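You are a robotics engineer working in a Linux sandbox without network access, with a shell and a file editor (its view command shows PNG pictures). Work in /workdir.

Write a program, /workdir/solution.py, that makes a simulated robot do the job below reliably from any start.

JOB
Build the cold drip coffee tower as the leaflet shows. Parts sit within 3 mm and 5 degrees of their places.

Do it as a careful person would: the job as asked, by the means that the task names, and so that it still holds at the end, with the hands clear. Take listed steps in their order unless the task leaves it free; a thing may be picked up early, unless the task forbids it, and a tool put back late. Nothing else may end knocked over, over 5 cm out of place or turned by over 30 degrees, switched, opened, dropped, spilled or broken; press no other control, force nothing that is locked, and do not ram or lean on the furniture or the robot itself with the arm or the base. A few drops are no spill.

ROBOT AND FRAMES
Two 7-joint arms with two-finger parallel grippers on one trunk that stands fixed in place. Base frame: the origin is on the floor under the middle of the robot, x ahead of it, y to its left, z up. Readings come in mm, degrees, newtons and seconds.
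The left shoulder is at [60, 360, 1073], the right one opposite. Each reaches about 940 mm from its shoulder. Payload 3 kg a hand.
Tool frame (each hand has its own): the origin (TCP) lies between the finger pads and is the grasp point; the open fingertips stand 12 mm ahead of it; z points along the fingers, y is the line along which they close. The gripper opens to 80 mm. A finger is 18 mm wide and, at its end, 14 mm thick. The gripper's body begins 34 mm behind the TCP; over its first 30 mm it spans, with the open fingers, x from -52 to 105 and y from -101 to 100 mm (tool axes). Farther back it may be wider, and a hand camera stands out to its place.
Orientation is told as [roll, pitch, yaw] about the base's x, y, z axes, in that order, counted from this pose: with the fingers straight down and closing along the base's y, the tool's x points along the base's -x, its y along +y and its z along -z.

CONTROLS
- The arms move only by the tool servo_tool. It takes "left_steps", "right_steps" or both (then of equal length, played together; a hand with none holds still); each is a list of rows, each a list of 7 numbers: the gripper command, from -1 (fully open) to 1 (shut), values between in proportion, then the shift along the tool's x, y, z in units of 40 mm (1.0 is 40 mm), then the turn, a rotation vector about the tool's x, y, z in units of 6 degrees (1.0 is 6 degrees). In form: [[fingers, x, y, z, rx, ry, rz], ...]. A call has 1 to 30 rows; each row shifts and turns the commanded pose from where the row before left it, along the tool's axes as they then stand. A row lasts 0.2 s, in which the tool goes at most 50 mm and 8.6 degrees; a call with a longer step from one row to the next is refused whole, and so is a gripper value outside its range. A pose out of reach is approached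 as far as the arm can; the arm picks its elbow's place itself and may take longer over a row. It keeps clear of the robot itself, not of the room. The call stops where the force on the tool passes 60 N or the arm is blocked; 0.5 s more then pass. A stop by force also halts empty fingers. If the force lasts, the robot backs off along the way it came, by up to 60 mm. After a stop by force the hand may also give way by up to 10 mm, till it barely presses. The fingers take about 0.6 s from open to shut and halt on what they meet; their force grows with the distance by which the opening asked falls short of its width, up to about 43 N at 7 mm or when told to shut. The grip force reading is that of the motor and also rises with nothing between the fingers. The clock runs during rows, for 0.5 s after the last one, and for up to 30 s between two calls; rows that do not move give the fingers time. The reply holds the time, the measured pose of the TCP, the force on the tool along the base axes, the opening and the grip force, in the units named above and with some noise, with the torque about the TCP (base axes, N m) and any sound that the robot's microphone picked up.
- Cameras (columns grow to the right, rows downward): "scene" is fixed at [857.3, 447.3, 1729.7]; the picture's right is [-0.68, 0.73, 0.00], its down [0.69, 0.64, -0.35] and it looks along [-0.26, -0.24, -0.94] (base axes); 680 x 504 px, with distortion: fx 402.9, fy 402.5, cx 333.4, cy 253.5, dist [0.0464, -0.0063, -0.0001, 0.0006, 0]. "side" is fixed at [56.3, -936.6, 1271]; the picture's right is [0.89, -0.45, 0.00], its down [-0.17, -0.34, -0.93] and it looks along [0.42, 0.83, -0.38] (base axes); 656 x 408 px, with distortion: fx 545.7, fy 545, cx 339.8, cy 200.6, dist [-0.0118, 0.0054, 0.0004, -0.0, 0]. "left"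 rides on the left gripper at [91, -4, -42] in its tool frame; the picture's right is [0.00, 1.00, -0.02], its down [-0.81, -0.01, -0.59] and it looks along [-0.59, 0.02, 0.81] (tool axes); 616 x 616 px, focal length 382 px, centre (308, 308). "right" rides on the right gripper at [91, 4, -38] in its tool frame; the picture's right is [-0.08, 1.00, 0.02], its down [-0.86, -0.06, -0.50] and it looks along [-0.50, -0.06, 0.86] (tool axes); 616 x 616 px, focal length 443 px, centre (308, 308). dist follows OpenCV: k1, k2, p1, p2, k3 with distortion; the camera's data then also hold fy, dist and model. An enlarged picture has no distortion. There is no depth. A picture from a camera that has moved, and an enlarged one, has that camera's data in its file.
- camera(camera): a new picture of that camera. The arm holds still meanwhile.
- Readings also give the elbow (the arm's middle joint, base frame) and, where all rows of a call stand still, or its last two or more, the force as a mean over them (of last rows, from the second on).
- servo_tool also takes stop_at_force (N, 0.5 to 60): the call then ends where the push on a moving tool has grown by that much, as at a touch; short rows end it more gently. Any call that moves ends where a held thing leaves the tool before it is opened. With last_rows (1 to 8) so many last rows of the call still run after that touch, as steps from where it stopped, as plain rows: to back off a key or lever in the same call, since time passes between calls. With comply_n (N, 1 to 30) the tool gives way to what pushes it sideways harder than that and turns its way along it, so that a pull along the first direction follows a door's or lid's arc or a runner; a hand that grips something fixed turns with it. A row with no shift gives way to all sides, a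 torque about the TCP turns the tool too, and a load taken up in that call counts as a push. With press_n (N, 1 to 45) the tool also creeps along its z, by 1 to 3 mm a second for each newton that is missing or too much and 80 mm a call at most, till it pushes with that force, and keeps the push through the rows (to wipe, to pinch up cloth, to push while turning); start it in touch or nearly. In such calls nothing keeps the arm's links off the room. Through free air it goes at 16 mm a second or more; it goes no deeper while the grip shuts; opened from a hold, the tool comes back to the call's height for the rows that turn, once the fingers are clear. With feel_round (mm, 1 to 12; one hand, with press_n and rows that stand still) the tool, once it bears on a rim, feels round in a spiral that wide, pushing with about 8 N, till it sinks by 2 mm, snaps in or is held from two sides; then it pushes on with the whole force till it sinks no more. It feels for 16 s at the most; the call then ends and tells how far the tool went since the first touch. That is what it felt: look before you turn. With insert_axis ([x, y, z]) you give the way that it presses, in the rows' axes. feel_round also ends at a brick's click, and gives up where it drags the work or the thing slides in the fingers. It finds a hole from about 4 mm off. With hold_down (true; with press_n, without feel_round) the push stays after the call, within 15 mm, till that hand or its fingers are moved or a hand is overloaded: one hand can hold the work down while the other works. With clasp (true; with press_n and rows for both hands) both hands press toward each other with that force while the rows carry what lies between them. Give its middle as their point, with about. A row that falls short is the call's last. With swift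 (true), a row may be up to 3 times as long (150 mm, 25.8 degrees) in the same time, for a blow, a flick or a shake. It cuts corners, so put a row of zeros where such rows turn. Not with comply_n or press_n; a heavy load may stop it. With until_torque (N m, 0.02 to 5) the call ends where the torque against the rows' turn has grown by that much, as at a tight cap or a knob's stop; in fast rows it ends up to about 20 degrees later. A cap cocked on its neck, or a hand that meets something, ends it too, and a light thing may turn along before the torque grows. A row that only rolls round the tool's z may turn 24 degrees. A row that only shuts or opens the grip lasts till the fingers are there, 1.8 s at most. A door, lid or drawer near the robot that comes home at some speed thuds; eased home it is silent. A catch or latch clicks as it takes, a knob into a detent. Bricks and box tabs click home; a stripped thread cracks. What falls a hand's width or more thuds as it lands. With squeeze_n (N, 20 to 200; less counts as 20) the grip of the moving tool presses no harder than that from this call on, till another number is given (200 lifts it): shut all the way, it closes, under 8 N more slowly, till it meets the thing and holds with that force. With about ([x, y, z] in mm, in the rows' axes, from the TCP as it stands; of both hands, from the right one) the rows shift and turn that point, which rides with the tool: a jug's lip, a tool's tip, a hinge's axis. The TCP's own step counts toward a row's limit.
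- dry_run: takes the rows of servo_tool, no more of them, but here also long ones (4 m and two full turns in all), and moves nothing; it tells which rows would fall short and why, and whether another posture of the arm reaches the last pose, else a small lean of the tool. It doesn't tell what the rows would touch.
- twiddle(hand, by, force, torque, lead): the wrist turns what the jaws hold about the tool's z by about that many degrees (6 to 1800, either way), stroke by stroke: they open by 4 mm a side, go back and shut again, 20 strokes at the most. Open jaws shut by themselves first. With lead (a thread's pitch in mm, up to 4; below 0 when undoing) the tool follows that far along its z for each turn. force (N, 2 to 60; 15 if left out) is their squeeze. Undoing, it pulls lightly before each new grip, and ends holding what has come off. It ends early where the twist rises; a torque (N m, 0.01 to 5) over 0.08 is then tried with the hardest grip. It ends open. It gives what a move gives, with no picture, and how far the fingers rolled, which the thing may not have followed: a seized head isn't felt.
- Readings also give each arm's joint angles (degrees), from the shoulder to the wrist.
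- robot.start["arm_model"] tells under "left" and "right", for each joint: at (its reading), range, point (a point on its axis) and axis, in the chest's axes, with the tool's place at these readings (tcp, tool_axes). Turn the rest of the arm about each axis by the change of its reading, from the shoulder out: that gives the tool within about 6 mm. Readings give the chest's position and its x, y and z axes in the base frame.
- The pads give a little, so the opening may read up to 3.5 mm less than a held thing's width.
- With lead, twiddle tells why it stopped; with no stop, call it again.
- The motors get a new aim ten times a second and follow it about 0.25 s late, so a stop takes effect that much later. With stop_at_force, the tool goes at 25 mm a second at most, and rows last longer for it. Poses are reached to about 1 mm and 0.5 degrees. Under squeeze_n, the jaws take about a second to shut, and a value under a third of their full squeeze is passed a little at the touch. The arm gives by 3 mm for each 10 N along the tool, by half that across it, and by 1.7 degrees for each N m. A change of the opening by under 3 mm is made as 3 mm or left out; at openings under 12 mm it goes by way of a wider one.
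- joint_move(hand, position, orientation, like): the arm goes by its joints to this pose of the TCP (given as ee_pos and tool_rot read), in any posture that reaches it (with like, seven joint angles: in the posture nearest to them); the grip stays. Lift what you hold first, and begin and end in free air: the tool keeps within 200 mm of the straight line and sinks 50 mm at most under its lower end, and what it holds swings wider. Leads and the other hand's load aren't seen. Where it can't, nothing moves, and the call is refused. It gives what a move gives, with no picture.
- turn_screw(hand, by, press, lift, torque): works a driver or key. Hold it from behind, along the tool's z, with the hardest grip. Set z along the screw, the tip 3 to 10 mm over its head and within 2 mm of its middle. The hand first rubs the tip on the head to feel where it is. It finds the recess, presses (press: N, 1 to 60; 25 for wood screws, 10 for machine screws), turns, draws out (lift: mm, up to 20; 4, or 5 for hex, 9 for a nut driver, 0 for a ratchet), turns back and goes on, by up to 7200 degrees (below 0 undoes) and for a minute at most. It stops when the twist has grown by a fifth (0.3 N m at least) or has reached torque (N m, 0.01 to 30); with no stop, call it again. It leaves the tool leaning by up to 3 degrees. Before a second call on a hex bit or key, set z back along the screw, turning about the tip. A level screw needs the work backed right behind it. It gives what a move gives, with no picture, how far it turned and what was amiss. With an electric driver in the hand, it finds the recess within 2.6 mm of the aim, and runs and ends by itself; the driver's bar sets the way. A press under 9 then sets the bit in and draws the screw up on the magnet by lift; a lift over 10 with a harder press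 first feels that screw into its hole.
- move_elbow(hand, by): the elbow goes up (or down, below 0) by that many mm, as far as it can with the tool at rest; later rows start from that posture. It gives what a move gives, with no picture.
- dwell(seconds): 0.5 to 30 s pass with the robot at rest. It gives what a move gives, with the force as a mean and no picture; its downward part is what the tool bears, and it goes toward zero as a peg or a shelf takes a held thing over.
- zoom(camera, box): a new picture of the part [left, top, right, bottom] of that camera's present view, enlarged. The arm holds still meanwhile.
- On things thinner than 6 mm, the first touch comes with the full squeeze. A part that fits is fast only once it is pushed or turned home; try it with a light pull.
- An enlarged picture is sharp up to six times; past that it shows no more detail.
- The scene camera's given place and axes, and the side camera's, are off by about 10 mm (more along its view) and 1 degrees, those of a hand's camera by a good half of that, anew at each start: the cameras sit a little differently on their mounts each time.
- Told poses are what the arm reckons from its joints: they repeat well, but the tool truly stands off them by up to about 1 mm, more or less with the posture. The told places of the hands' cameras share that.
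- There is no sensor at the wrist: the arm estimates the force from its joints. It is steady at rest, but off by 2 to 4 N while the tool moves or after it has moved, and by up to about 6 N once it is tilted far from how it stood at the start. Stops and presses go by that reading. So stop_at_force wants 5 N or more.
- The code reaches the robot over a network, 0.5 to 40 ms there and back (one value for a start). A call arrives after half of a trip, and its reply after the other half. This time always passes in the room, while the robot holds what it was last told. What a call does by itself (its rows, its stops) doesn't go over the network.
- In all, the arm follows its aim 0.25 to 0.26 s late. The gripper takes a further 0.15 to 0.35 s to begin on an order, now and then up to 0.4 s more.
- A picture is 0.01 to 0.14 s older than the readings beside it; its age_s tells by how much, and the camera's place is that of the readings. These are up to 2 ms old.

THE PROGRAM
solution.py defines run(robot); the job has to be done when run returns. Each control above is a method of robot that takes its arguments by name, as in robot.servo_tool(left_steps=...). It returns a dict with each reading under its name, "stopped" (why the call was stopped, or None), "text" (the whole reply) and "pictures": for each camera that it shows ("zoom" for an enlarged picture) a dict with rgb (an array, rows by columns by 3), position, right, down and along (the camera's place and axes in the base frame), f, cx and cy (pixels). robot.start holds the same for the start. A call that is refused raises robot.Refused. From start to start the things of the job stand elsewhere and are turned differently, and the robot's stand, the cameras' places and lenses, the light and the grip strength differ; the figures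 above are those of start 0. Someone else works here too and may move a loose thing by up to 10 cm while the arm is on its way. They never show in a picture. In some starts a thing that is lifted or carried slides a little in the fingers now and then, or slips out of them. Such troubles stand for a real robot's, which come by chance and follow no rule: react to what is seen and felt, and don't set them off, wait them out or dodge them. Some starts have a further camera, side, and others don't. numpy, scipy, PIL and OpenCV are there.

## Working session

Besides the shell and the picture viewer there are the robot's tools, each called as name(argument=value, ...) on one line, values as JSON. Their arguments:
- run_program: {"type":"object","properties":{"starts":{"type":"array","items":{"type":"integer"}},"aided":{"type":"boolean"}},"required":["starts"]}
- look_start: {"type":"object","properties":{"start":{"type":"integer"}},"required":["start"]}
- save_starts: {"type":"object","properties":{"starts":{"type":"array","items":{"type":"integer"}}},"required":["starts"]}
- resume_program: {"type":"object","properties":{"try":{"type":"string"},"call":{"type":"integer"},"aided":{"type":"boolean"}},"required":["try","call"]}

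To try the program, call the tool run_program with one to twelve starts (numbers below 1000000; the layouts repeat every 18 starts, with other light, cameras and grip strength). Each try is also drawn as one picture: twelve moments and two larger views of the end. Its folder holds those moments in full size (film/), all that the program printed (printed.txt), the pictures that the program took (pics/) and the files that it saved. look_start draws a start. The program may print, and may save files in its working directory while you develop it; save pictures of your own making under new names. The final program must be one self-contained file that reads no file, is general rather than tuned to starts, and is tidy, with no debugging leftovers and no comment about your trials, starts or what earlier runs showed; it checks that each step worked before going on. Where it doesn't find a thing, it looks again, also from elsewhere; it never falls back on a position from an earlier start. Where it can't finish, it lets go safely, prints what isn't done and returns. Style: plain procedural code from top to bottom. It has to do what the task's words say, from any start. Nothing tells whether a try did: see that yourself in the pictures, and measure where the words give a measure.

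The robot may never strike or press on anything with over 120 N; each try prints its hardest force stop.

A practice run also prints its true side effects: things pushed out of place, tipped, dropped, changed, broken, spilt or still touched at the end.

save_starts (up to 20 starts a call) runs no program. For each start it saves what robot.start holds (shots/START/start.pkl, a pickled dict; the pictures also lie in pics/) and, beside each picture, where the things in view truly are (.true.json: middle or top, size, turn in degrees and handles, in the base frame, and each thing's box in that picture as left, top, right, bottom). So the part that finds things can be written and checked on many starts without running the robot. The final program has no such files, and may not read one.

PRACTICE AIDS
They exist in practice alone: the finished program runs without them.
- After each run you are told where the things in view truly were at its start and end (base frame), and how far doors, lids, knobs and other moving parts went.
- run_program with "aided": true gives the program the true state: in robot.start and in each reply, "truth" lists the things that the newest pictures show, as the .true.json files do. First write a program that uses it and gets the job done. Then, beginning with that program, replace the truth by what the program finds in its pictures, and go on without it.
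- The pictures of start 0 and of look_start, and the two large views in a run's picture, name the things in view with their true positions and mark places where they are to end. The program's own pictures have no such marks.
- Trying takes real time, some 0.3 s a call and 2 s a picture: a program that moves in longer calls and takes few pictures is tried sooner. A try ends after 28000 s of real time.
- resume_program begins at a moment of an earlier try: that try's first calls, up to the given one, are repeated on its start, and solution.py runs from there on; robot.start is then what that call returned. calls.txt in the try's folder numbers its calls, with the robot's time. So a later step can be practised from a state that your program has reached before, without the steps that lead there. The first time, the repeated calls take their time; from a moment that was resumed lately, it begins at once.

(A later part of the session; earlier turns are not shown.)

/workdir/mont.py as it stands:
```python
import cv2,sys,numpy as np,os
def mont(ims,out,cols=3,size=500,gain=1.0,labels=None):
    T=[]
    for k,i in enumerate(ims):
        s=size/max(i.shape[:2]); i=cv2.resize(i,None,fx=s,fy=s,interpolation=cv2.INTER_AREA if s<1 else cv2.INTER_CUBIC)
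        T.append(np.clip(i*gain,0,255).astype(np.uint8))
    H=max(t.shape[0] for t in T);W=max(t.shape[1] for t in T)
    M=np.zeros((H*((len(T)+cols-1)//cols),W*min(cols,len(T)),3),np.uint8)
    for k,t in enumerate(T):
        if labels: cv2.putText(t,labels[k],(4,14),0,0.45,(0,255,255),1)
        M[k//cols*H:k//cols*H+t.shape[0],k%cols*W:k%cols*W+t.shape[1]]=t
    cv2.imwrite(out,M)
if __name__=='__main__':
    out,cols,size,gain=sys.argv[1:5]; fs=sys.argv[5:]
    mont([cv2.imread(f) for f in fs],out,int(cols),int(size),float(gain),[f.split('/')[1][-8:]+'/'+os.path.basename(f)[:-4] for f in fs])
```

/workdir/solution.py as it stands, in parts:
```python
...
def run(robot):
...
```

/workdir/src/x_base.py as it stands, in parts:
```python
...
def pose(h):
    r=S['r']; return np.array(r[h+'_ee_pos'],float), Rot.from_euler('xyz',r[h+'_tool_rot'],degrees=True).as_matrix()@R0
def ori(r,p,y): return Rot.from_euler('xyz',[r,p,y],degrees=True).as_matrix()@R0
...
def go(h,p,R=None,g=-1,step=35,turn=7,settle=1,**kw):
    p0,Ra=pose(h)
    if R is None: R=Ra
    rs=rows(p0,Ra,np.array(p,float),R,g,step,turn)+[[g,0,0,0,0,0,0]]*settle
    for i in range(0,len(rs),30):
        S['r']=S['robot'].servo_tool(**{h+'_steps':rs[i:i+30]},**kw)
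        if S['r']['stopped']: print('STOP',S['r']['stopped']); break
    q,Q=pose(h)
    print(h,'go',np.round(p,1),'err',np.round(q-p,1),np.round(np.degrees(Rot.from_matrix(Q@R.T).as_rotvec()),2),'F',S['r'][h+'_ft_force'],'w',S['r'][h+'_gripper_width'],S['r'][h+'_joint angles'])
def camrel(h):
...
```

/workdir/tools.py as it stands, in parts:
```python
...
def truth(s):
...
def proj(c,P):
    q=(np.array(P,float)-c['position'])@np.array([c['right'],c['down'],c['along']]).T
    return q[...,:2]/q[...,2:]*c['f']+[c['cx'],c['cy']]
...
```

```bash
cd /workdir
cat > src/1_shapes.py <<'EOF'
"""Build the cold drip coffee tower.

The hand cameras survey the table and calibrate themselves, and a model of each part is fitted to
the edges in their pictures. Each part is then taken with a grasp that is free and within reach both
on the table and at the tower, measured in the fingers against its seat, lowered with a force guard
and checked in its place. Lengths are in mm, angles in degrees, and poses are 4 x 4 matrices.
"""
import itertools
from types import SimpleNamespace

import cv2
import numpy as np
from scipy import ndimage
from scipy.optimize import least_squares
from scipy.spatial.transform import Rotation

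# ---------------------------------------------------------------------------------------------
# Poses
# ---------------------------------------------------------------------------------------------

UP = np.array([0.0, 0.0, 1.0])


def frame(rotation, position):
    pose = np.eye(4)
    pose[:3, :3], pose[:3, 3] = rotation, position
    return pose


def shift(x=0.0, y=0.0, z=0.0):
    return frame(np.eye(3), (x, y, z))


def turn(x=0.0, y=0.0, z=0.0):
    """The pose of a rotation vector."""
    return frame(Rotation.from_rotvec([x, y, z], degrees=True).as_matrix(), 0.0)


def inverse(pose):
    return np.linalg.inv(pose)


def apply(pose, points):
    """Points (n x 3) taken through a pose, or through a stack of poses."""
    return np.asarray(points, float) @ np.swapaxes(pose[..., :3, :3], -1, -2) + pose[..., None, :3, 3]


def length(vectors):
    vectors = np.asarray(vectors)
    return np.sqrt(np.einsum("...i,...i", vectors, vectors))


def unit(vectors):
    return vectors / (length(vectors)[..., None] + 1e-12)


def turn_between(a, b):
    """The rotation vector from pose a to pose b, in the axes of a."""
    return Rotation.from_matrix(a[:3, :3].T @ b[:3, :3]).as_rotvec(degrees=True)


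def lean(pose):
    """The angle between a pose's z axis and the vertical."""
    return np.degrees(np.arccos(np.clip(pose[..., 2, 2], -1, 1)))


# ---------------------------------------------------------------------------------------------
# The kit. Each shape stands as in the tower, with its origin in the middle of its underside.
# Widths and heights are proportions: their two scales are measured in the survey.
# ---------------------------------------------------------------------------------------------

def box(half_x, half_y, low, high, stuff=None, holes=(), x=0.0):
    return SimpleNamespace(round=False, a=half_x, b=half_y, low=low, high=high, stuff=stuff, holes=holes, x=x)


def drum(radius, low, high, stuff=None, holes=()):
    return SimpleNamespace(round=True, a=radius, b=radius, low=low, high=high, stuff=stuff, holes=holes, x=0.0)


SLOT = 58.0


def slots(half_y, low, high):
    return [box(6.5, half_y, low, high, x=side * SLOT) for side in (-1, 1)]


SHAPES = {
    "base": [box(85, 55, 0, 28, "dark", slots(20.5, 6, 28) + [drum(30.5, 24, 28)])],
    "upright": [box(6, 20, 1.5, 21, "pale"), box(6, 30, 21, 115, "pale"), box(6, 17, 115, 210, "pale"),
                box(6, 10, 210, 229, "pale")],
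    "carafe": [drum(29.5, 0, 52, "glass", [drum(27.5, 3, 52)]), drum(30, 22, 42, "teal", [drum(29.5, 22, 42)]),
               drum(26, 52, 64, "blur"), drum(23.5, 64, 86.5, "glass", [drum(21.5, 64, 86.5)])],
    "pale shelf": [box(80, 30, 0, 14, "pale", slots(17.5, 0, 14) + [drum(19.5, 0, 14)])],
    "grounds glass": [drum(19, 0, 10, "teal"), drum(27, 10, 62, "glass", [drum(25, 13, 62)]),
                      drum(24.3, 13, 42, "coffee")],
    "shower screen": [drum(22.5, 0, 2, "sieve"), drum(4, 2, 28, "steel")],
    "dark shelf": [box(80, 30, 0, 14, "dark", slots(10.5, 0, 14) + [drum(22.5, 0, 14)])],
    "water tank": [drum(22, 0, 14, "teal", [drum(6, 0, 14)]), drum(31, 10, 88, "glass", [drum(29, 13.9, 88)])],
    "drip valve": [drum(5.5, 0, 24, "brass"), drum(9, 24, 27, "brass"), drum(3, 27, 108, "steel"),
                   drum(6, 108, 128, "brass")],
    "tank lid": [drum(28, 0, 7, "teal", [drum(6.8, 0, 7)]), drum(31, 7, 19, "dark", [drum(6.8, 7, 19)])],
    "valve holder": [box(27.5, 27.5, 0, 28, "pale", [drum(6, 4, 28)])],
}

# Colours, as multiples of the colour of the table top.
COLOURS = {"pale": (1.3, 0.98, 0.55), "dark": (0.5, 0.33, 0.27), "teal": (0.12, 0.6, 0.62),
           "coffee": (0.38, 0.26, 0.23), "brass": (1.3, 0.98, 0.25), "glass": (1.1, 1.25, 1.23),
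           "steel": (1.1, 1.1, 1.1), "sieve": (0.9, 0.9, 0.9)}

# All that is known of the robot and the room. It is filled anew by each run.
W = SimpleNamespace()


def scaled(solid, wide, tall):
    return SimpleNamespace(round=solid.round, a=solid.a * wide, b=solid.b * wide, x=solid.x * wide,
                           low=solid.low * tall, high=solid.high * tall, stuff=solid.stuff,
                           holes=[scaled(hole, wide, tall) for hole in solid.holes])


def thing(solids, pose, kind=None):
    return SimpleNamespace(solids=solids, pose=pose, kind=kind)


def part(kind, pose):
    return thing([scaled(solid, W.wide, W.tall) for solid in SHAPES[kind]], pose, kind)


def moved(item, pose):
    return thing(item.solids, pose, item.kind)


def ball(item):
    """The middle and radius of a sphere round a thing."""
    low, high = min(s.low for s in item.solids), max(s.high for s in item.solids)
    across = max(s.a if s.round else np.hypot(s.a, s.b) for s in item.solids)
    return item.pose[:3, 3] + item.pose[:3, 2] * (low + high) / 2, np.hypot(across, (high - low) / 2)


def solid_distance(solid, points):
    """Signed distances from points, in the solid's frame, to the solid."""
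    x, y = points[..., 0] - solid.x, points[..., 1]
    gaps = [abs(points[..., 2] - (solid.low + solid.high) / 2) - (solid.high - solid.low) / 2]
    gaps += [np.hypot(x, y) - solid.a] if solid.round else [abs(x) - solid.a, abs(y) - solid.b]
    result = np.sqrt(sum(np.maximum(gap, 0) ** 2 for gap in gaps)) + np.minimum(np.max(gaps, axis=0), 0)
    for hole in solid.holes:
        if hole.a > 15 and hole.low == solid.low and not solid.round:
            result = np.maximum(result, hole.a - np.hypot(x, y))
    return result


def ray_span(solid, eye, rays):
    """Where rays from the eye enter and leave a solid, its holes aside. They miss where enter >= leave."""
    eye = eye - (solid.x, 0, 0)
    limits = [(2, solid.low, solid.high)]
    if solid.round:
        flat = rays[:, 0] ** 2 + rays[:, 1] ** 2
        middle = -(rays[:, :2] @ eye[:2]) / flat
        half = np.sqrt(np.maximum(middle ** 2 - (eye[:2] @ eye[:2] - solid.a ** 2) / flat, 0))
        enter, leave = middle - half, middle + half
    else:
        limits += [(0, -solid.a, solid.a), (1, -solid.b, solid.b)]
        enter, leave = -np.inf, np.inf
    for axis, low, high in limits:
        first, second = (low - eye[axis]) / rays[:, axis], (high - eye[axis]) / rays[:, axis]
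        enter, leave = np.maximum(enter, np.minimum(first, second)), np.minimum(leave, np.maximum(first, second))
    return np.maximum(enter, 0), leave


def render(items, eye, rays):
    """The depth of the first opaque hit along each ray and the colour to expect there (nan if unknown)."""
    depth, colour, panes = np.full(len(rays), np.inf), np.ones((len(rays), 3)), []
    for item in items:
        middle, radius = ball(item)
        near = np.flatnonzero(length(middle - eye) ** 2 - (rays @ (middle - eye)) ** 2 < radius ** 2)
        if not len(near):
            continue
        local_eye, local_rays = (eye - item.pose[:3, 3]) @ item.pose[:3, :3], rays[near] @ item.pose[:3, :3] + 1e-9
        for solid in item.solids:
            enter, leave = ray_span(solid, local_eye, local_rays)
            hit, walls, light = enter, np.full(len(near), 2.0), np.ones(len(near))
            for hole in solid.holes:
                start, end = ray_span(hole, local_eye, local_rays)
                into = (start < end) & (start < enter + 1e-4)
                hit = np.where(into, end, hit)
                walls = walls - into - ((start < end) & (end > leave - 1e-4))
                if hole.a < 10 and solid.stuff != "teal":
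                    light[into & (end > enter + 4)] = 0.4
            met = hit < leave - 1e-4
            if solid.stuff in ("glass", "blur"):
                panes.append((near[met], hit[met], walls[met] * (1 if solid.stuff == "glass" else np.nan)))
                continue
            in_front = enter < depth[near]
            met &= hit < depth[near]
            depth[near[met]], colour[near[met]] = hit[met], COLOURS.get(solid.stuff, np.nan)
            colour[near[in_front]] *= light[in_front, None]
    for index, hit, walls in panes:
        through = np.where(hit < depth[index], 0.5 ** walls, 1.0)[:, None]
        colour[index] = through * colour[index] + (1 - through) * np.array(COLOURS["glass"])
    return depth, colour


def outline(solid, eye, spacing):
    """Points and directions along the edges and contours of a solid and its holes, in its frame."""
    points, ways, lines = [], [], []
    if solid.round:
        angles = np.linspace(0, 2 * np.pi, int(2 * np.pi * solid.a / spacing) + 8, endpoint=False)
        for z in (solid.low, solid.high):
            points.append(np.c_[solid.a * np.cos(angles), solid.a * np.sin(angles), np.full(len(angles), z)])
            ways.append(np.c_[-np.sin(angles), np.cos(angles), 0 * angles])
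        spread = np.arccos(min(1.0, solid.a / (np.hypot(eye[0], eye[1]) + 1e-9)))
        angles = np.arctan2(eye[1], eye[0]) + np.array([-spread, spread])
        corners = solid.a * np.c_[np.cos(angles), np.sin(angles)]
    else:
        corners = [(solid.x + i * solid.a, j * solid.b) for i, j in ((-1, -1), (1, -1), (1, 1), (-1, 1))]
        lines = [((*corners[k - 1], z), (*corners[k], z)) for k in range(4) for z in (solid.low, solid.high)]
    lines += [((*corner, solid.low), (*corner, solid.high)) for corner in corners]
    for start, end in np.array(lines, float):
        count = int(length(end - start) / spacing) + 1
        points.append(start + ((np.arange(count) + 0.5) / count)[:, None] * (end - start))
        ways.append(np.tile(unit(end - start), (count, 1)))
    for hole in solid.holes:
        hole_points, hole_ways = outline(hole, eye, spacing)
        points.append(hole_points)
        ways.append(hole_ways)
    return np.vstack(points), np.vstack(ways)


EOF
cat > src/2_vision.py <<'EOF'
# ---------------------------------------------------------------------------------------------
# Pictures, and fitting shapes to their edges
# ---------------------------------------------------------------------------------------------

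# Brightness counts for less than the two colour differences, because shadows change it.
FEATURES = np.array([[0.12, 0.12, 0.12], [1.0, -1.0, 0.0], [0.0, 1.0, -1.0]], np.float32)


def camera_pose(picture):
    axes = np.array([picture["right"], picture["down"], picture["along"]], float).T
    return frame(Rotation.from_matrix(axes).as_matrix(), picture["position"])


def hand_blinds(tool, opening):
    """Boxes round a gripper's fingers and body, which hide what is behind them."""
    blinds = [thing([box(24, 103, -110, -33)], tool)]
    for side in (-1, 1):
        blinds.append(thing([box(10.5, 9, -12, 13)], tool @ shift(y=side * (opening / 2 + 7.5))))
        blinds.append(thing([box(12, 11.5, -36, -8)], tool @ shift(y=side * (opening / 2 + 16.5))))
    return blinds


def make_view(picture, hand, blinds):
    return SimpleNamespace(rgb=np.asarray(picture["rgb"]), hand=hand, blinds=blinds, f=picture["f"],
                           pose=camera_pose(picture) @ W.mount_error[hand],
                           centre=np.array([picture["cx"], picture["cy"]]) - 0.5)


def project(view, points):
    local = (points - view.pose[:3, 3]) @ view.pose[:3, :3]
    return local[..., :2] / np.maximum(local[..., 2:], 1e-3) * view.f + view.centre


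def rays_through(view, pixels):
    return unit(np.c_[(pixels - view.centre) / view.f, np.ones(len(pixels))] @ view.pose[:3, :3].T)


def in_picture(view, pixels, margin=0):
    return ((pixels >= margin) & (pixels <= np.array(view.rgb.shape[1::-1]) - 1 - margin)).all(axis=-1)


def sample(image, pixels):
    pixels = np.clip(pixels, -1, 4000).astype(np.float32)
    return cv2.remap(image, pixels[..., 0], pixels[..., 1], cv2.INTER_LINEAR, borderMode=cv2.BORDER_REPLICATE)


def features(view):
    """How each pixel differs from the table's colour."""
    if not hasattr(view, "features"):
        view.features = (view.rgb / W.white[view.hand] - 1).astype(np.float32) @ FEATURES.T
    return view.features


def expected_edges(view, items, others):
    """The points on the things where the view should show an edge: place, pixel, normal and colour step."""
    eye, points, ways, shiny = view.pose[:3, 3], [], [], []
    for item in items:
        spacing = max(0.8, 4 * length(ball(item)[0] - eye) / view.f)
        for solid in item.solids:
            local, way = outline(solid, (eye - item.pose[:3, 3]) @ item.pose[:3, :3], spacing)
            points.append(apply(item.pose, local))
            ways.append(way @ item.pose[:3, :3].T)
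            shiny.append(np.full(len(local), solid.stuff in ("steel", "sieve")))
    points, ways, shiny = np.vstack(points), np.vstack(ways), np.concatenate(shiny)
    keep = in_picture(view, project(view, points), 5)
    points, ways, shiny = points[keep], ways[keep], shiny[keep]
    pixels = project(view, points)
    normals = unit(project(view, points + 0.1 * ways) - pixels)[:, ::-1] * (1, -1)
    beside = np.vstack([pixels + offset * normals for offset in (-2.5, -0.25, 0.25, 2.5)])
    depth, colour = render([*items, *others, *view.blinds], eye, rays_through(view, beside))
    depth, colour = depth.reshape(4, -1), (colour @ FEATURES.T).reshape(4, -1, 3)
    step = colour[2] - colour[1]
    alone = length(colour[1] - colour[0]) + length(colour[3] - colour[2]) < 0.5 * length(step)
    keep = alone & (length(step) > 0.03) & (np.maximum(depth[1], depth[2]) > length(points - eye) - 1)
    return SimpleNamespace(points=points[keep], pixels=pixels[keep], normals=normals[keep], step=step[keep],
                           shiny=shiny[keep])


def edge_strengths(view, edges, reach):
    """For each edge point and each pixel offset along its normal, the share of its colour step seen there."""
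    offsets = np.arange(-reach, reach + 1)[None, :, None]
    across = edges.pixels[:, None] + offsets * edges.normals[:, None]
    along = edges.normals[:, None, ::-1] * (1, -1)
    profile = sum(sample(features(view), across + k * along) for k in (-1.5, 0, 1.5)) / 3
    slope = 4.0 * ndimage.gaussian_filter1d(profile, 1.1, axis=1, order=1)
    size = length(edges.step)[:, None]
    seen = np.einsum("nlc,nc->nl", slope, edges.step) / size
    strength = seen * np.abs(seen) / (length(slope) + 1e-6) / np.maximum(size, 0.12)
    strength[edges.shiny] = abs(slope[edges.shiny, :, 0]) / 0.09
    return np.maximum(strength, 0) * in_picture(view, across, 1)


def measure_edges(views, items, others, pivot, spread):
    """Edge strengths in all views, with how far each edge moves for each of the fit's unknowns."""
    found = []
    for view in views:
        edges = expected_edges(view, items, others)
        if len(edges.points):
            seen = apply(inverse(view.pose), edges.points)
            pull = np.c_[edges.normals, -(edges.normals * seen[:, :2]).sum(axis=1) / seen[:, 2]]
            pull = (pull * view.f / seen[:, 2:]) @ view.pose[:3, :3].T
            arms, local = apply(inverse(pivot), edges.points), pull @ pivot[:3, :3]
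            stretch = apply(inverse(items[0].pose), edges.points) * (pull @ items[0].pose[:3, :3])
            slopes = np.c_[local, np.radians(np.cross(arms, local)), stretch[:, :2].sum(axis=1), stretch[:, 2]]
            found.append((view, edges, slopes))
    if not found:
        return None
    slopes = np.vstack([entry[2] for entry in found])
    reach = int(np.clip(2.5 * np.percentile(length(slopes * spread), 90), 6, 140))
    weights = np.concatenate([np.clip(length(edges.step) / 0.25, 0.3, 1) for _, edges, _ in found])
    return np.vstack([edge_strengths(view, edges, reach) for view, edges, _ in found]), slopes, weights


def search_edges(strength, slopes, weights, spread):
    """The change of the unknowns that lays most edge points on edges, by a narrowing random search."""
    pick = W.random.permutation(len(slopes))[:400]
    score, slopes = (np.minimum(strength[pick], 0.6) * weights[pick, None]).astype(np.float32), slopes[pick]
    reach, rows = score.shape[1] // 2, np.arange(len(pick))
    best, scatter = np.zeros((1, len(spread))), 1.0
    for _ in range(8):
        blur = 0.15 * scatter * np.median(length(slopes * spread))
        soft = ndimage.gaussian_filter1d(ndimage.maximum_filter1d(score, 1 + 2 * int(blur), axis=1), blur + 0.5, axis=1)
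        tries = best[W.random.integers(len(best), size=900)] + scatter * W.random.normal(size=(900, len(spread)))
        tries = np.vstack([best, tries * (spread > 0)])
        columns = np.clip(np.rint((tries * spread) @ slopes.T).astype(int) + reach, 0, 2 * reach)
        merit = soft[rows, columns].mean(axis=1) * (1 - 0.01 * (tries ** 2).sum(axis=1))
        best, scatter = tries[np.argsort(-merit)[:20]], 0.6 * scatter
    return best[0] * spread


def edge_offsets(strength):
    """The offset of the nearest clear edge from each edge point, and whether there is one."""
    reach, rows = strength.shape[1] // 2, np.arange(len(strength))
    inner = strength[:, 1:-1]
    peaks = inner * (inner >= strength[:, :-2]) * (inner > strength[:, 2:])
    column = np.argmax(peaks / (1 + (np.arange(1 - reach, reach) / 3.0) ** 2), axis=1)
    before, top, after = (strength[rows, column + k] for k in range(3))
    fine = np.clip(0.5 * (after - before) / np.maximum(2 * top - before - after, 1e-6), -1, 1)
    return column + 1 - reach + fine, peaks[rows, column] > 0.22


def fit(views, items, others, spread, pivot=None):
    """Move things together, as one body, onto their edges in the views.

    spread is how far they may be off: shifts and turns in the pivot's axes and, if given, changes of the
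    two scales. Returns the fitted things, the share of their edges that was seen and the doubt that is left.
    """
    spread = np.r_[spread, np.zeros(8 - len(spread))]
    pivot = shift(*ball(items[0])[0]) if pivot is None else pivot
    result = SimpleNamespace(items=items, share=0.0, count=0, change=np.zeros(8), doubt=spread)
    for searched in (1.0, 0.2, 0.0, 0.0):
        measured = measure_edges(views, result.items, others, pivot, searched * spread)
        if measured is None:
            return SimpleNamespace(items=items, share=0.0, count=0, change=np.zeros(8), doubt=spread)
        strength, slopes, weights = measured
        if searched:
            result.change += search_edges(strength, slopes, weights, searched * spread)
        else:
            offsets, clear = edge_offsets(strength)
            noise = np.hypot(0.5, 0.25 * length(slopes[:, :3]))
            levers, change = slopes * spread / noise[:, None], np.zeros(8)
            for _ in range(6):
                misses = offsets / noise - levers @ change
                trust = 0.2 * weights * clear / (1 + misses ** 2 / 2) ** 2
                normal = levers.T @ (trust[:, None] * levers) + np.eye(8)
                change = np.linalg.solve(normal, levers.T @ (trust * offsets / noise) - result.change / (spread + 1e-12))
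            result.change += change * spread
            result.doubt = np.sqrt(np.diag(np.linalg.inv(normal))) * spread
            result.share, result.count = np.average(clear & (abs(misses) < 2.2), weights=weights), len(weights)
        motion = pivot @ shift(*result.change[:3]) @ turn(*result.change[3:6]) @ inverse(pivot)
        result.items = [thing([scaled(solid, *(1 + result.change[6:])) for solid in item.solids],
                              motion @ item.pose, item.kind) for item in items]
    return result


EOF
cat > src/3_survey.py <<'EOF'
# ---------------------------------------------------------------------------------------------
# Making sense of the survey: cameras, table, leaflet and parts
# ---------------------------------------------------------------------------------------------

HANDS = ("left", "right")
CELL = 2.5
MAP = np.stack(np.meshgrid(np.arange(440, 1040, CELL), np.arange(-520, 820, CELL), indexing="ij"), axis=-1)

# The height at which a standing part shows best from above, and the turn after which it looks the same.
PLAN_VIEWS = {"base": (28, 180), "pale shelf": (14, 180), "dark shelf": (14, 180), "valve holder": (28, 90),
              "carafe": (32, 0), "grounds glass": (42, 0), "shower screen": (2, 0), "water tank": (14, 0),
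              "tank lid": (19, 0)}


def crossings(match, errors):
    """For rays matched between two views: by how much they miss each other, where, and how far away."""
    poses = [view.pose @ errors[view.hand] for view in match.views]
    first, second = (rays @ pose[:3, :3].T for rays, pose in zip(match.rays, poses))
    between, normal = poses[1][:3, 3] - poses[0][:3, 3], np.cross(first, second)
    size = length(normal) + 1e-9
    depth = (np.cross(between, second) * normal).sum(axis=1) / size ** 2
    return normal @ between / size, poses[0][:3, 3] + first * depth[:, None], depth


def calibrate(views):
    """Correct how each camera sits on its hand, so that matched rays meet. Returns where they meet."""
    sift, marks, matches = cv2.SIFT_create(contrastThreshold=0.03), [], []
    for view in views:
        grey = cv2.cvtColor(view.rgb, cv2.COLOR_RGB2GRAY)
        keys, codes = sift.detectAndCompute(cv2.convertScaleAbs(grey, alpha=130 / max(np.median(grey), 1)), None)
        if len(keys) > 1:
            pixels = np.array([key.pt for key in keys]) - 0.25
            marks.append((view, rays_through(view, pixels) @ view.pose[:3, :3], codes))
    for (view_a, rays_a, codes_a), (view_b, rays_b, codes_b) in itertools.combinations(marks, 2):
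        pairs = [(best.queryIdx, best.trainIdx) for best, second in cv2.BFMatcher().knnMatch(codes_a, codes_b, k=2)
                 if best.distance < 0.72 * second.distance]
        a, b = np.array(pairs, int).reshape(-1, 2).T
        match = SimpleNamespace(views=(view_a, view_b), rays=(rays_a[a], rays_b[b]))
        miss, _, depth = crossings(match, W.mount_error)
        good = (abs(miss) < 30) & (depth > 180) & (depth < 1000)
        if good.sum() > 4:
            matches.append(SimpleNamespace(views=match.views, rays=[rays[good] for rays in match.rays]))

    def errors(values):
        return {hand: shift(*six[:3]) @ turn(*six[3:]) for hand, six in zip(HANDS, values.reshape(2, 6))}

    def misses(values):
        current = errors(values)
        return np.concatenate([crossings(match, current)[0] for match in matches] + [0.03 * values])

    values = np.zeros(12)
    for scale in (4.0, 1.2, 0.4):
        values = least_squares(misses, values, loss="cauchy", f_scale=scale, max_nfev=25).x
    W.mount_error = errors(values)
    met = [crossings(match, W.mount_error) for match in matches]
    for view in views:
        view.pose = view.pose @ W.mount_error[view.hand]
    return np.vstack([points[abs(miss) < 0.8] for miss, points, _ in met])


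def on_level(cells, height):
    return np.concatenate([cells, np.full((*cells.shape[:-1], 1), height)], axis=-1)


def unblinded(view, pixels):
    """Whether pixels lie in the picture and off the robot's own hands."""
    if not hasattr(view, "free"):
        rows, columns = np.mgrid[0:view.rgb.shape[0] + 4:4, 0:view.rgb.shape[1] + 4:4]
        depth, _ = render(view.blinds, view.pose[:3, 3], rays_through(view, np.c_[columns.ravel(), rows.ravel()]))
        view.free = ndimage.minimum_filter(np.isinf(depth).reshape(rows.shape), 3).astype(np.float32)
    return in_picture(view, pixels) & (sample(view.free, pixels / 4) > 0.99)


def plan_layers(views, points, image_of=features):
    """What each view shows at points of a level grid, and which of them it sees."""
    pixels = [project(view, points) for view in views]
    return (np.array([sample(image_of(view), at) for view, at in zip(views, pixels)]),
            np.array([unblinded(view, at) for view, at in zip(views, pixels)], np.float32))


def plan_picture(layers, seen):
    weights = seen.reshape(seen.shape + (1,) * (layers.ndim - seen.ndim))
    return (layers * weights).sum(axis=0) / np.maximum(weights.sum(axis=0), 1)


def find_table(views):
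    """Set the table's colour in each camera and, from where the flat parts agree in all views, its rough height."""
    cells, eye_height = MAP[40:170:2, 180:400:2], np.mean([view.pose[2, 3] for view in views])
    W.white = {hand: np.median([view.rgb[::4, ::4] for view in views if view.hand == hand], axis=(0, 1, 2))
               for hand in HANDS}
    heights, discord = eye_height - np.arange(260, 600, 3.0), []
    for height in heights:
        layers, seen = plan_layers(views, on_level(cells, height))
        mean, shared = plan_picture(layers, seen), seen * (seen.sum(axis=0) > 2)
        discord.append((length(layers - mean) ** 2 * shared).sum() / (length(layers) ** 2 * shared).sum())
    W.table = heights[np.argmin(discord)] - 12
    for hand in HANDS:
        own = [view for view in views if view.hand == hand]
        layers, seen = plan_layers(own, on_level(cells, W.table), lambda view: view.rgb)
        colours = layers[seen > 0].astype(float)
        tint = colours / W.white[hand]
        W.white[hand] = np.median(colours[np.ptp(tint, axis=1) < 0.15 * tint.mean(axis=1)], axis=0)
    for view in views:
        del view.features


def speckle(view):
    """Small dark dots, as on the shower screen."""
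    grey = cv2.GaussianBlur(np.log(view.rgb.mean(axis=2, dtype=np.float32) + 8), (0, 0), 0.7)
    ring = cv2.circle(np.zeros((7, 7), np.uint8), (3, 3), 3, 1)
    return np.clip(cv2.erode(grey, ring) - grey - 0.04, 0, 0.15)


def resting(kind, side=0):
    """A part at the origin of the table, standing as in the tower or turned onto its side or head."""
    item = part(kind, turn(y=side))
    points = apply(item.pose, np.vstack([outline(solid, UP, 2.0)[0] for solid in item.solids]))
    middle = ball(item)[0]
    return moved(item, shift(-middle[0], -middle[1], W.table - points[:, 2].min()) @ item.pose)


def likeness(picture, item, height):
    """How much each cell of a plan picture looks like the middle of the thing, from 0 to 1."""
    half = int(ball(item)[1] / CELL) + 4
    cells = CELL * np.stack(np.mgrid[-half:half + 1, -half:half + 1], axis=-1)
    points, pattern, body = on_level(cells, height).reshape(-1, 3), 0.0, False
    for eye in np.array([(-250, -150, 420), (-250, 150, 420), (-80, 0, 420)]) + height * UP:
        colour = np.nan_to_num(render([item], eye, unit(points - eye))[1], nan=1.1).reshape(*cells.shape[:2], 3)
        pattern, body = pattern + (colour - 1) @ FEATURES.T / 3, body | (colour != 1).any(axis=2)
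    pattern, mask = pattern.astype(np.float32), ndimage.binary_fill_holes(ndimage.binary_dilation(body, iterations=3))
    common = sum(cv2.filter2D(picture[..., k], -1, pattern[..., k], borderType=cv2.BORDER_CONSTANT) for k in range(3))
    power = cv2.filter2D((picture ** 2).sum(axis=2), -1, mask.astype(np.float32), borderType=cv2.BORDER_CONSTANT)
    return 2 * common / (power + (pattern ** 2).sum())


def candidates(views, kind, others, side=0, count=3):
    """The likeliest poses of a part on the table, clear of the other things."""
    item = resting(kind, side)
    height, period = (2 * (ball(item)[0][2] - W.table), 360) if side else PLAN_VIEWS[kind]
    points = on_level(MAP, W.table + height * (1 if side else W.tall))
    yaws = np.arange(0, max(period, 1), 6.0)
    if kind == "shower screen":
        yaws = yaws[:1]
        scores = [cv2.GaussianBlur(plan_picture(*plan_layers(views, points, speckle)), (0, 0), 12 / CELL)]
    else:
        picture = plan_picture(*plan_layers(views, points))
        scores = [likeness(picture, moved(item, turn(z=yaw) @ item.pose), points[0, 0, 2]) for yaw in yaws]
    score, best_yaw, floor = np.max(scores, axis=0), np.argmax(scores, axis=0), on_level(MAP, W.table + 5)
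    for other in others:
        near = length(floor - ball(other)[0]) < ball(other)[1] + 20
        local = apply(inverse(other.pose), floor[near])
        score[near] *= np.min([solid_distance(solid, local) for solid in other.solids], axis=0) > 8
    found = []
    for _ in range(count):
        cell = np.unravel_index(np.argmax(score), score.shape)
        found.append(moved(item, shift(*MAP[cell]) @ turn(z=yaws[best_yaw[cell]]) @ item.pose))
        score[length(MAP - MAP[cell]) < 35] = -1
    return found


def sliding(kind, across, turning):
    """The spread of a thing that can only slide and turn on the table."""
    return [across, across, 0, 0, 0, 0 if SHAPES[kind][0].round else turning]


def locate(views, kind, others, side=0):
    """The best fit of a part anywhere on the table."""
    spread = [6, 6, 0, 0, 0, 4] if side else sliding(kind, 6, 4)
    fits = [fit(views, [item], others, spread) for item in candidates(views, kind, others, side)]
    return max(fits, key=lambda result: result.share * min(result.count, 40))


def measure_kit(views):
    """Set the kit's two scales and the table's height from the shelves and an upright."""
    W.wide = W.tall = 1.0
    for _ in range(2):
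        for kind, side in (("pale shelf", 0), ("upright", 90)):
            spread = [6, 6, 3, 0, 0, 4, 0.01 if side else 0.08, 0.08 if side else 0]
            fits = [fit(views, [item], [], spread) for item in candidates(views, kind, [], side, 2)]
            change = max(fits, key=lambda result: result.share).change
            W.table, W.wide, W.tall = W.table + change[2], W.wide * (1 + change[6]), W.tall * (1 + change[7])


EOF
cat > off.py <<'EOF'
import glob,pickle,time,sys
import tools
from tools import truth,mont
exec(''.join(open(f).read() for f in sorted(glob.glob('/workdir/src/[0-9]_*.py'))))
NAMES={'base':'tower base','upright':'tower upright','carafe':'glass carafe'}
def tpose(r,h): return frame(Rotation.from_euler('xyz',r[h+'_tool_rot'],degrees=True).as_matrix()@np.diag([-1.,1,-1]),r[h+'_ee_pos'])
def load(s):
    W.random=np.random.default_rng(0);W.mount_error={h:np.eye(4) for h in HANDS}
    log=pickle.load(open(f'/workdir/runs/007_start{s}/log.pkl','rb'))
    return [make_view(l['pic'],l['h'],sum([hand_blinds(tpose(l['r'],h),l['r'][h+'_gripper_width']) for h in HANDS],[])) for l in log if l['tag']=='over']
def draw(view,items,others=(),k=2,crop=True,gain=None):
    e=expected_edges(view,items,others)
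    im=np.clip(view.rgb[...,::-1]*(gain or 150/W.white[view.hand].mean()),0,255).astype(np.uint8)
    lo,hi=np.zeros(2,int),np.array(im.shape[1::-1])
    if crop and len(e.points):
        c=(e.pixels.min(0)+e.pixels.max(0))/2;r=np.ptp(e.pixels,axis=0).max()/2+14
        lo=np.maximum(c-r,0).astype(int);hi=np.minimum(c+r,hi).astype(int)
    im=im[lo[1]:hi[1],lo[0]:hi[0]];k=900/max(im.shape[:2]);im=cv2.resize(im,None,fx=k,fy=k,interpolation=cv2.INTER_CUBIC)
    if len(e.points):
        o,c=edge_offsets(edge_strengths(view,e,6))
        for p,oo,cc in zip(e.pixels,o,c):
            cv2.circle(im,tuple(np.rint((p-lo+.5)*k-.5).astype(int).tolist()),2,(0,255,0) if cc and abs(oo)<1.5 else (0,0,255),-1)
    return im
STARTS=[0,1,2,3,6,8,10,11,12,14,15,16]
EOF
cat > t1.py <<'EOF'
from off import *
for s in map(int,sys.argv[1:]):
    t=time.time();V=load(s);pts=calibrate(V);t1=time.time();find_table(V);z0=W.table;measure_kit(V);t2=time.time()
    T=truth(s);b=[t for t in T if t['name']=='tower base'][0];u=[t for t in T if t['name']=='tower upright'][0]
    print(s,len(V),'pts',len(pts),'table %.1f %.1f / %d'%(z0,W.table,b['foot_top_z'][0]),'wide %.3f/%.3f tall %.3f/%.3f'%(W.wide,b['size'][0]/170,W.tall,u['size'][2]/231),'t %.1f %.1f'%(t1-t,t2-t1))
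    things=[];o=[]
    for kind in ['base','upright','upright','pale shelf','dark shelf','valve holder','tank lid','grounds glass','water tank','carafe','shower screen']:
        r=locate(V,kind,things,90 if kind=='upright' else 0);things.append(r.items[0])
        c=ball(r.items[0])[0];tt=[np.array(t['centre']) for t in T if t['name']==NAMES.get(kind,kind).replace('valve holder','drip valve')]
        e=min([(c-x)[:2] for x in tt],key=length)
        o.append('%s %.1f,%.1f (%.2f)'%(kind[:6],*e,r.share))
    print('   ','; '.join(o),'t %.1f'%(time.time()-t2))
    pickle.dump((dict(vars(W)),V,things,pts),open(f'/tmp/sv{s}.pkl','wb'))
EOF
python3 t1.py 0 16
```

```text
0 12 pts 2020 table 687.7 694.8 / 691 wide 1.197/0.924 tall 1.029/0.935 t 1.6 6.5
    base -18.2,26.6 (0.25); uprigh -145.8,-720.9 (0.10); uprigh 370.0,-753.2 (0.12); pale s -305.0,-909.0 (0.09); dark s 69.6,34.5 (0.27); valve  -123.7,-243.5 (0.14); tank l 255.1,58.8 (0.15); ground -6.0,-4.3 (0.18); water  -10.8,10.8 (0.10); carafe 7.5,-1.3 (0.20); shower -0.5,1.7 (0.38) t 11.5
16 12 pts 1833 table 838.7 839.0 / 840 wide 1.009/0.994 tall 1.140/1.134 t 1.3 7.0
    base 2.2,0.1 (0.42); uprigh -0.8,1.2 (0.90); uprigh -1.2,2.3 (0.88); pale s -329.4,-863.0 (0.11); dark s -0.5,1.0 (0.56); valve  -0.7,0.3 (0.49); tank l -1.3,0.5 (0.63); ground -0.6,0.5 (0.52); water  -0.5,-0.7 (0.51); carafe 0.3,1.7 (0.54); shower -0.3,-0.4 (0.75) t 11.5
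```

```bash
cd /workdir; cat >> off.py <<'EOF'
def sv(s):
    w,V,things,pts=pickle.load(open(f'/tmp/sv{s}.pkl','rb'));vars(W).update(w);return V,things,pts
EOF
python3 -c "
from off import *
ims=[]
for s in (0,16):
    V,things,pts=sv(s)
    l,se=plan_layers(V,on_level(MAP,W.table+13),lambda v:(v.rgb/W.white[v.hand]).astype(np.float32))
    ims.append(np.clip(plan_picture(l,se)[::-1,::-1,::-1]*150,0,255).astype(np.uint8))
ims+=[draw(V[1],things[:1],things[1:]),draw(V[1],things[1:2])]
mont(ims,'v/a.jpg',2,700)
"
```

```text
(no output)
```

View /workdir/v/a.jpg

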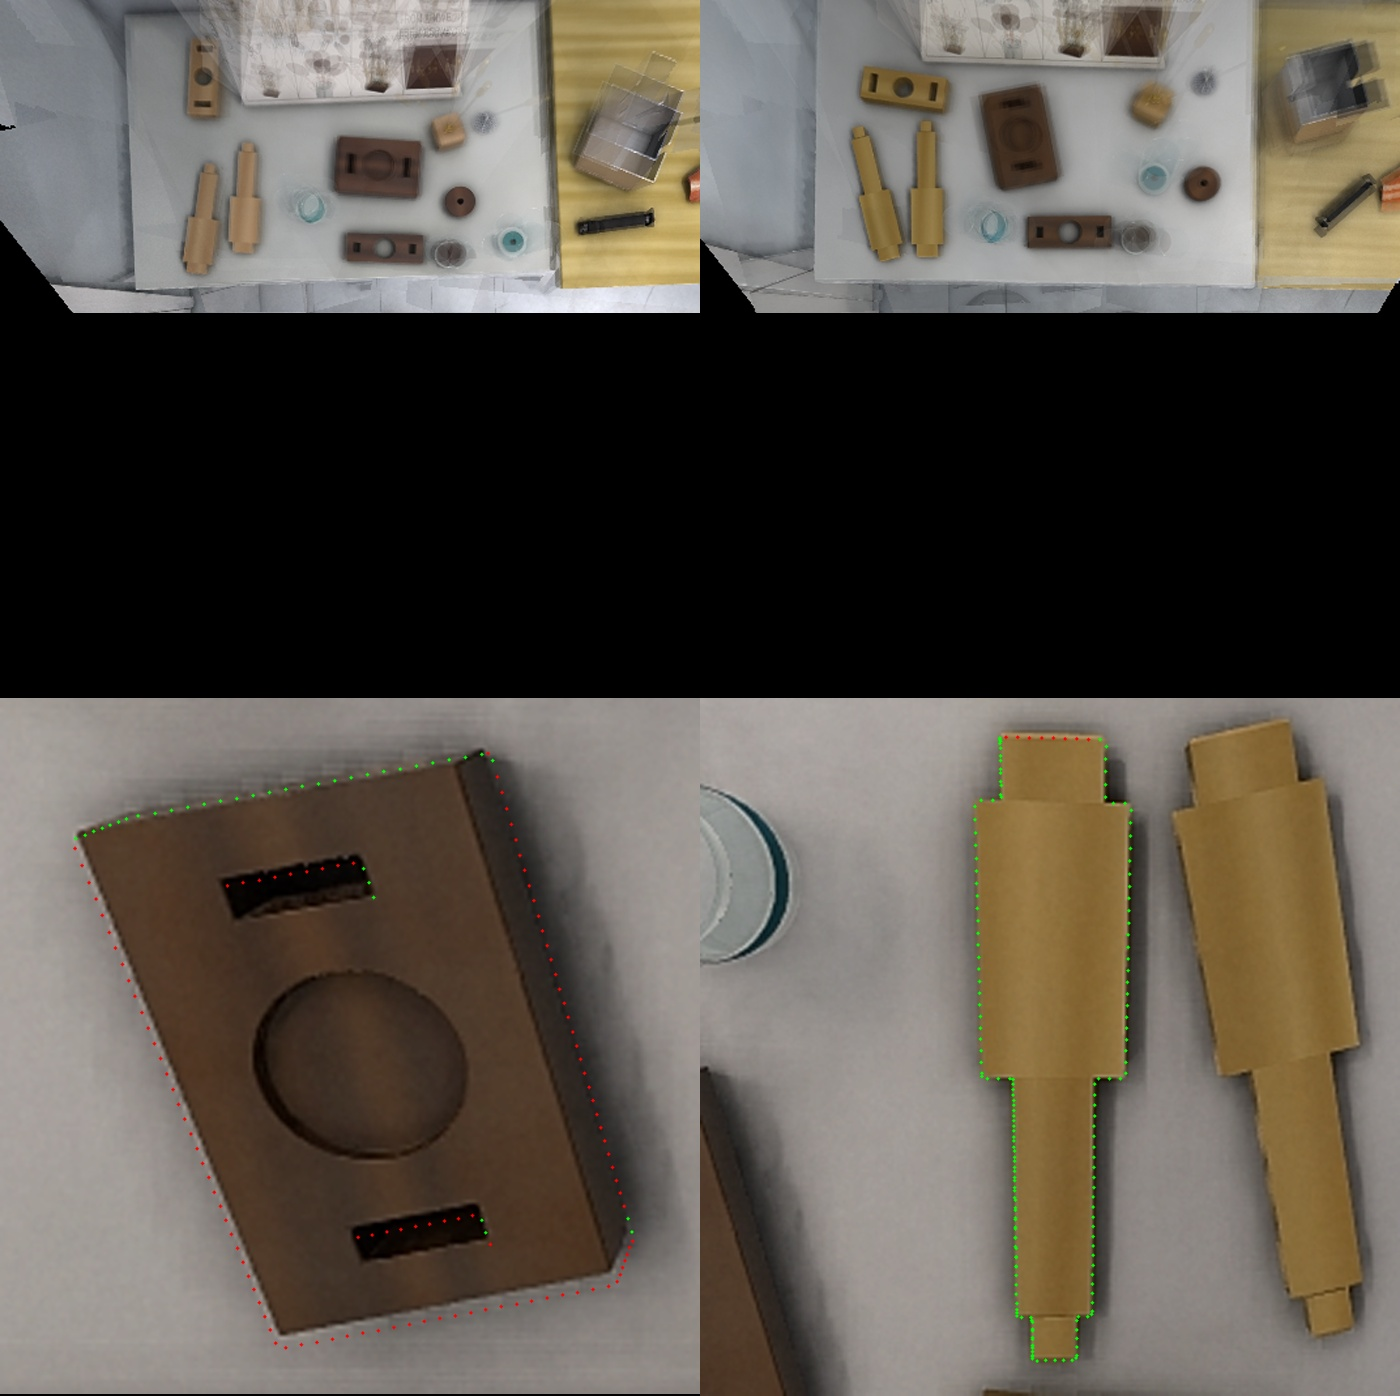

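```bash
cd /workdir; cat > ed.py <<'EOF'
def sub(f,a,b,n=1):
    f='/workdir/src/'+f if '/' not in f else f
    s=open(f).read(); assert s.count(a)>=1,('missing',a[:70]); assert n!=1 or s.count(a)==1,('multi',a[:70]); open(f,'w').write(s.replace(a,b))
def fun(f,name,new):
    "replace a whole top-level function"
    import re
    f='/workdir/src/'+f; s=open(f).read(); m=re.search(r'^def '+name+r'\(.*?(?=^\S|\Z)',s.replace('\ndef '+name+'(','\ndef '+name+'('),re.S|re.M)
    i=s.index('def '+name+'(');m=re.compile(r'^\S',re.M).search(s,s.index('\n',i));j=m.start() if m else len(s)
    open(f,'w').write(s[:i]+(new.strip('\n')+'\n\n\n' if new.strip() else '')+s[j:])
EOF
python3 - <<'EOF'
from ed import *
fun('3_survey.py','likeness','''
def likeness(picture, item, height):
    """How much each cell of a plan picture looks like the middle of the thing, from 0 to 1."""
    half = int(ball(item)[1] / CELL) + 4
    cells = CELL * np.stack(np.mgrid[-half:half + 1, -half:half + 1], axis=-1)
    points, pattern, body = on_level(cells, height).reshape(-1, 3), 0.0, False
    for eye in np.array([(-250, -150, 420), (-250, 150, 420), (-80, 0, 420)]) + height * UP:
        colour = np.nan_to_num(render([item], eye, unit(points - eye))[1], nan=1.1).reshape(*cells.shape[:2], 3)
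        pattern, body = pattern + (colour - 1) @ FEATURES.T / 3, body | (colour != 1).any(axis=2)
    mask = ndimage.binary_fill_holes(ndimage.binary_dilation(body, iterations=3))

    def mean(image, kernel):
        return cv2.filter2D(image, -1, (kernel / mask.sum()).astype(np.float32))

    common = sum(mean(picture[..., k], pattern[..., k]) for k in range(3))
    level, power = mean(picture, mask), mean(length(picture) ** 2, mask)
    own_level, own_power = pattern[mask].mean(axis=0), np.mean(length(pattern[mask]) ** 2)
    own_variance = own_power - own_level @ own_level
    same_colour = common / np.sqrt((power + 0.2 * own_power) * own_power)
    same_form = (common - level @ own_level) / np.sqrt((power - length(level) ** 2 + 0.2 * own_variance) * own_variance)
    return np.maximum(same_colour, 0) * np.maximum(same_form, 0)
''')
fun('3_survey.py','measure_kit','''
def measure_kit(views):
    """Set the kit's two scales and the table's height from an upright and the pale shelf."""
    W.wide = W.tall = 1.0
    for kind, side, scales in (("upright", 90, (0.08, 0.08)), ("pale shelf", 0, (0.04, 0)), ("upright", 90, (0, 0.03))):
        fits = [fit(views, [item], [], [7, 7, 3, 0, 0, 3, *scales]) for item in candidates(views, kind, [], side)]
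        change = max(fits, key=lambda result: result.share).change
        W.table, W.wide, W.tall = W.table + change[2], W.wide * (1 + change[6]), W.tall * (1 + change[7])
''')
sub('1_shapes.py','box(6, 20, 1.5, 21, "pale")','box(6, 20, 0.5, 21, "pale")')
sub('1_shapes.py','box(6, 10, 210, 229, "pale")','box(6, 10, 210, 229.5, "pale")')
EOF
(OMP_NUM_THREADS=1 python3 t1.py 0 1 2 3 6 8 > /tmp/o1 & OMP_NUM_THREADS=1 python3 t1.py 10 11 12 14 15 16 > /tmp/o2; wait); cat /tmp/o1 /tmp/o2
```

```text
0 12 pts 2020 table 687.7 690.8 / 691 wide 0.905/0.924 tall 0.932/0.935 t 2.1 9.1
    base -0.0,0.6 (0.83); uprigh 0.4,-0.4 (0.85); uprigh -0.6,-0.4 (0.79); pale s 0.3,-0.2 (0.81); dark s 0.3,0.1 (0.69); valve  0.0,0.4 (0.62); tank l 0.3,0.4 (0.78); ground 1.0,0.2 (0.82); water  0.2,1.0 (0.61); carafe -0.3,-0.5 (0.60); shower -0.3,-0.1 (0.71) t 14.5
1 12 pts 2107 table 636.6 638.8 / 639 wide 0.890/0.900 tall 0.908/0.909 t 2.4 9.7
    base 0.8,-0.2 (0.77); uprigh 0.6,-1.1 (0.76); uprigh 0.1,-0.4 (0.72); pale s 0.7,-0.2 (0.74); dark s 0.5,-1.5 (0.91); valve  -0.3,-0.6 (0.36); tank l -0.3,-0.3 (0.76); ground 0.6,0.3 (0.75); water  0.0,0.5 (0.50); carafe 0.7,-0.4 (0.51); shower -0.1,-0.6 (0.74) t 15.3
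2 12 pts 2970 table 760.9 763.4 / 763 wide 1.111/1.118 tall 0.979/0.983 t 2.3 9.7
    base 0.3,0.4 (0.83); uprigh 0.0,0.5 (0.99); uprigh -0.4,-0.0 (0.92); pale s -0.2,-0.6 (0.86); dark s 0.6,-0.3 (0.95); valve  -0.1,0.4 (0.67); tank l 0.2,-0.2 (0.85); ground -0.3,0.2 (0.81); water  1.7,-0.3 (0.70); carafe 0.9,0.2 (0.67); shower -0.3,0.0 (0.73) t 16.4
3 12 pts 2389 table 753.0 754.6 / 753 wide 1.047/1.065 tall 1.109/1.117 t 1.9 10.6
    base 0.1,1.8 (0.80); uprigh -0.7,1.2 (0.96); uprigh 1.0,2.6 (0.84); pale s -0.6,0.9 (0.84); dark s 0.1,1.8 (0.86); valve  0.1,1.9 (0.64); tank l 0.3,2.3 (0.73); ground 1.5,1.5 (0.83); water  0.5,1.6 (0.63); carafe 1.1,2.0 (0.61); shower 1.4,6.6 (0.56) t 17.1
6 12 pts 2316 table 837.8 837.2 / 837 wide 1.007/1.012 tall 1.034/1.039 t 1.9 9.7
    base 0.9,-0.8 (0.82); uprigh 0.6,-1.5 (0.97); uprigh 1.3,-1.9 (0.84); pale s 1.3,-0.8 (0.90); dark s 1.4,-0.5 (0.84); valve  1.5,-1.2 (0.75); tank l 1.1,-0.4 (0.70); ground 1.4,-1.1 (0.73); water  2.0,-1.4 (0.70); carafe 1.0,-0.5 (0.44); shower 5.8,0.4 (0.56) t 16.0
8 12 pts 2584 table 803.5 803.9 / 804 wide 1.061/1.065 tall 1.003/1.004 t 2.5 9.7
    base -0.9,0.9 (0.75); uprigh -1.0,1.0 (0.99); uprigh -1.2,0.9 (0.98); pale s -0.9,0.8 (0.89); dark s -0.4,0.1 (0.91); valve  -0.8,-0.4 (0.77); tank l -1.4,0.6 (0.75); ground -1.1,0.0 (0.80); water  -1.6,0.6 (0.50); carafe 0.3,-0.0 (0.69); shower -1.1,0.6 (0.60) t 16.1
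10 12 pts 2044 table 704.3 707.3 / 707 wide 0.893/0.894 tall 0.981/0.987 t 2.1 9.4
    base -0.1,-0.2 (0.83); uprigh -0.4,0.7 (0.96); uprigh -0.9,-0.1 (0.89); pale s 0.1,0.5 (0.87); dark s -0.2,0.3 (0.82); valve  0.3,1.0 (0.59); tank l -0.3,-0.4 (0.69); ground 0.2,-0.6 (0.76); water  0.6,-0.1 (0.72); carafe 1.8,-0.6 (0.68); shower 5.1,1.4 (0.50) t 15.0
11 12 pts 2642 table 772.2 774.1 / 774 wide 0.897/0.900 tall 0.917/0.913 t 2.0 9.2
    base 0.6,1.3 (0.83); uprigh -1.1,2.1 (0.88); uprigh -0.5,0.8 (0.74); pale s -0.4,1.0 (0.78); dark s 1.0,1.8 (0.92); valve  0.5,0.4 (0.52); tank l 0.4,0.3 (0.90); ground -0.6,-0.3 (0.78); water  0.2,0.3 (0.51); carafe 1.5,0.3 (0.67); shower 0.1,0.6 (0.73) t 14.9
12 12 pts 1457 table 714.6 719.7 / 719 wide 0.872/0.882 tall 0.867/0.874 t 2.0 9.3
    base -2.0,0.3 (0.87); uprigh -3.8,0.5 (0.94); uprigh -3.4,-0.3 (0.76); pale s -2.1,-0.1 (0.90); dark s -1.6,0.2 (0.77); valve  -1.5,-0.2 (0.49); tank l -0.4,0.2 (0.80); ground -0.3,-0.4 (0.54); water  -0.6,-0.3 (0.65); carafe 0.1,-0.2 (0.75); shower -1.0,1.0 (0.66) t 14.6
14 12 pts 2178 table 716.6 720.7 / 718 wide 0.924/0.941 tall 0.872/0.887 t 2.9 9.6
    base 0.0,-1.2 (0.73); uprigh -1.7,-4.1 (0.81); uprigh -1.1,-2.6 (0.66); pale s 1.0,-0.6 (0.64); dark s 0.1,-3.6 (0.67); valve  -2.7,0.1 (0.41); tank l -0.7,0.5 (0.64); ground 1.4,1.4 (0.63); water  1.8,-0.5 (0.52); carafe 0.3,-1.3 (0.53); shower -1.4,1.4 (0.62) t 15.0
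15 12 pts 2351 table 789.3 791.3 / 791 wide 0.994/1.000 tall 1.033/1.039 t 2.0 9.7
    base -0.6,0.3 (0.78); uprigh -1.1,0.3 (0.93); uprigh -1.2,-0.3 (0.86); pale s -1.4,0.5 (0.67); dark s -0.5,0.5 (0.66); valve  -1.2,-0.5 (0.45); tank l -1.1,0.3 (0.77); ground -0.3,0.1 (0.58); water  -0.7,0.2 (0.63); carafe -0.7,-0.2 (0.61); shower -0.6,-0.7 (0.69) t 15.8
16 12 pts 1833 table 838.7 839.5 / 840 wide 0.983/0.994 tall 1.135/1.134 t 1.8 10.1
    base -0.1,0.6 (0.90); uprigh -0.7,1.5 (0.95); uprigh -1.1,1.8 (0.94); pale s 1.2,1.1 (0.88); dark s -0.6,1.7 (0.77); valve  -0.4,-0.4 (0.67); tank l -1.6,0.5 (0.72); ground -1.0,0.6 (0.71); water  -0.9,-0.4 (0.58); carafe -0.3,1.5 (0.68); shower -0.7,-0.3 (0.72) t 16.4
```

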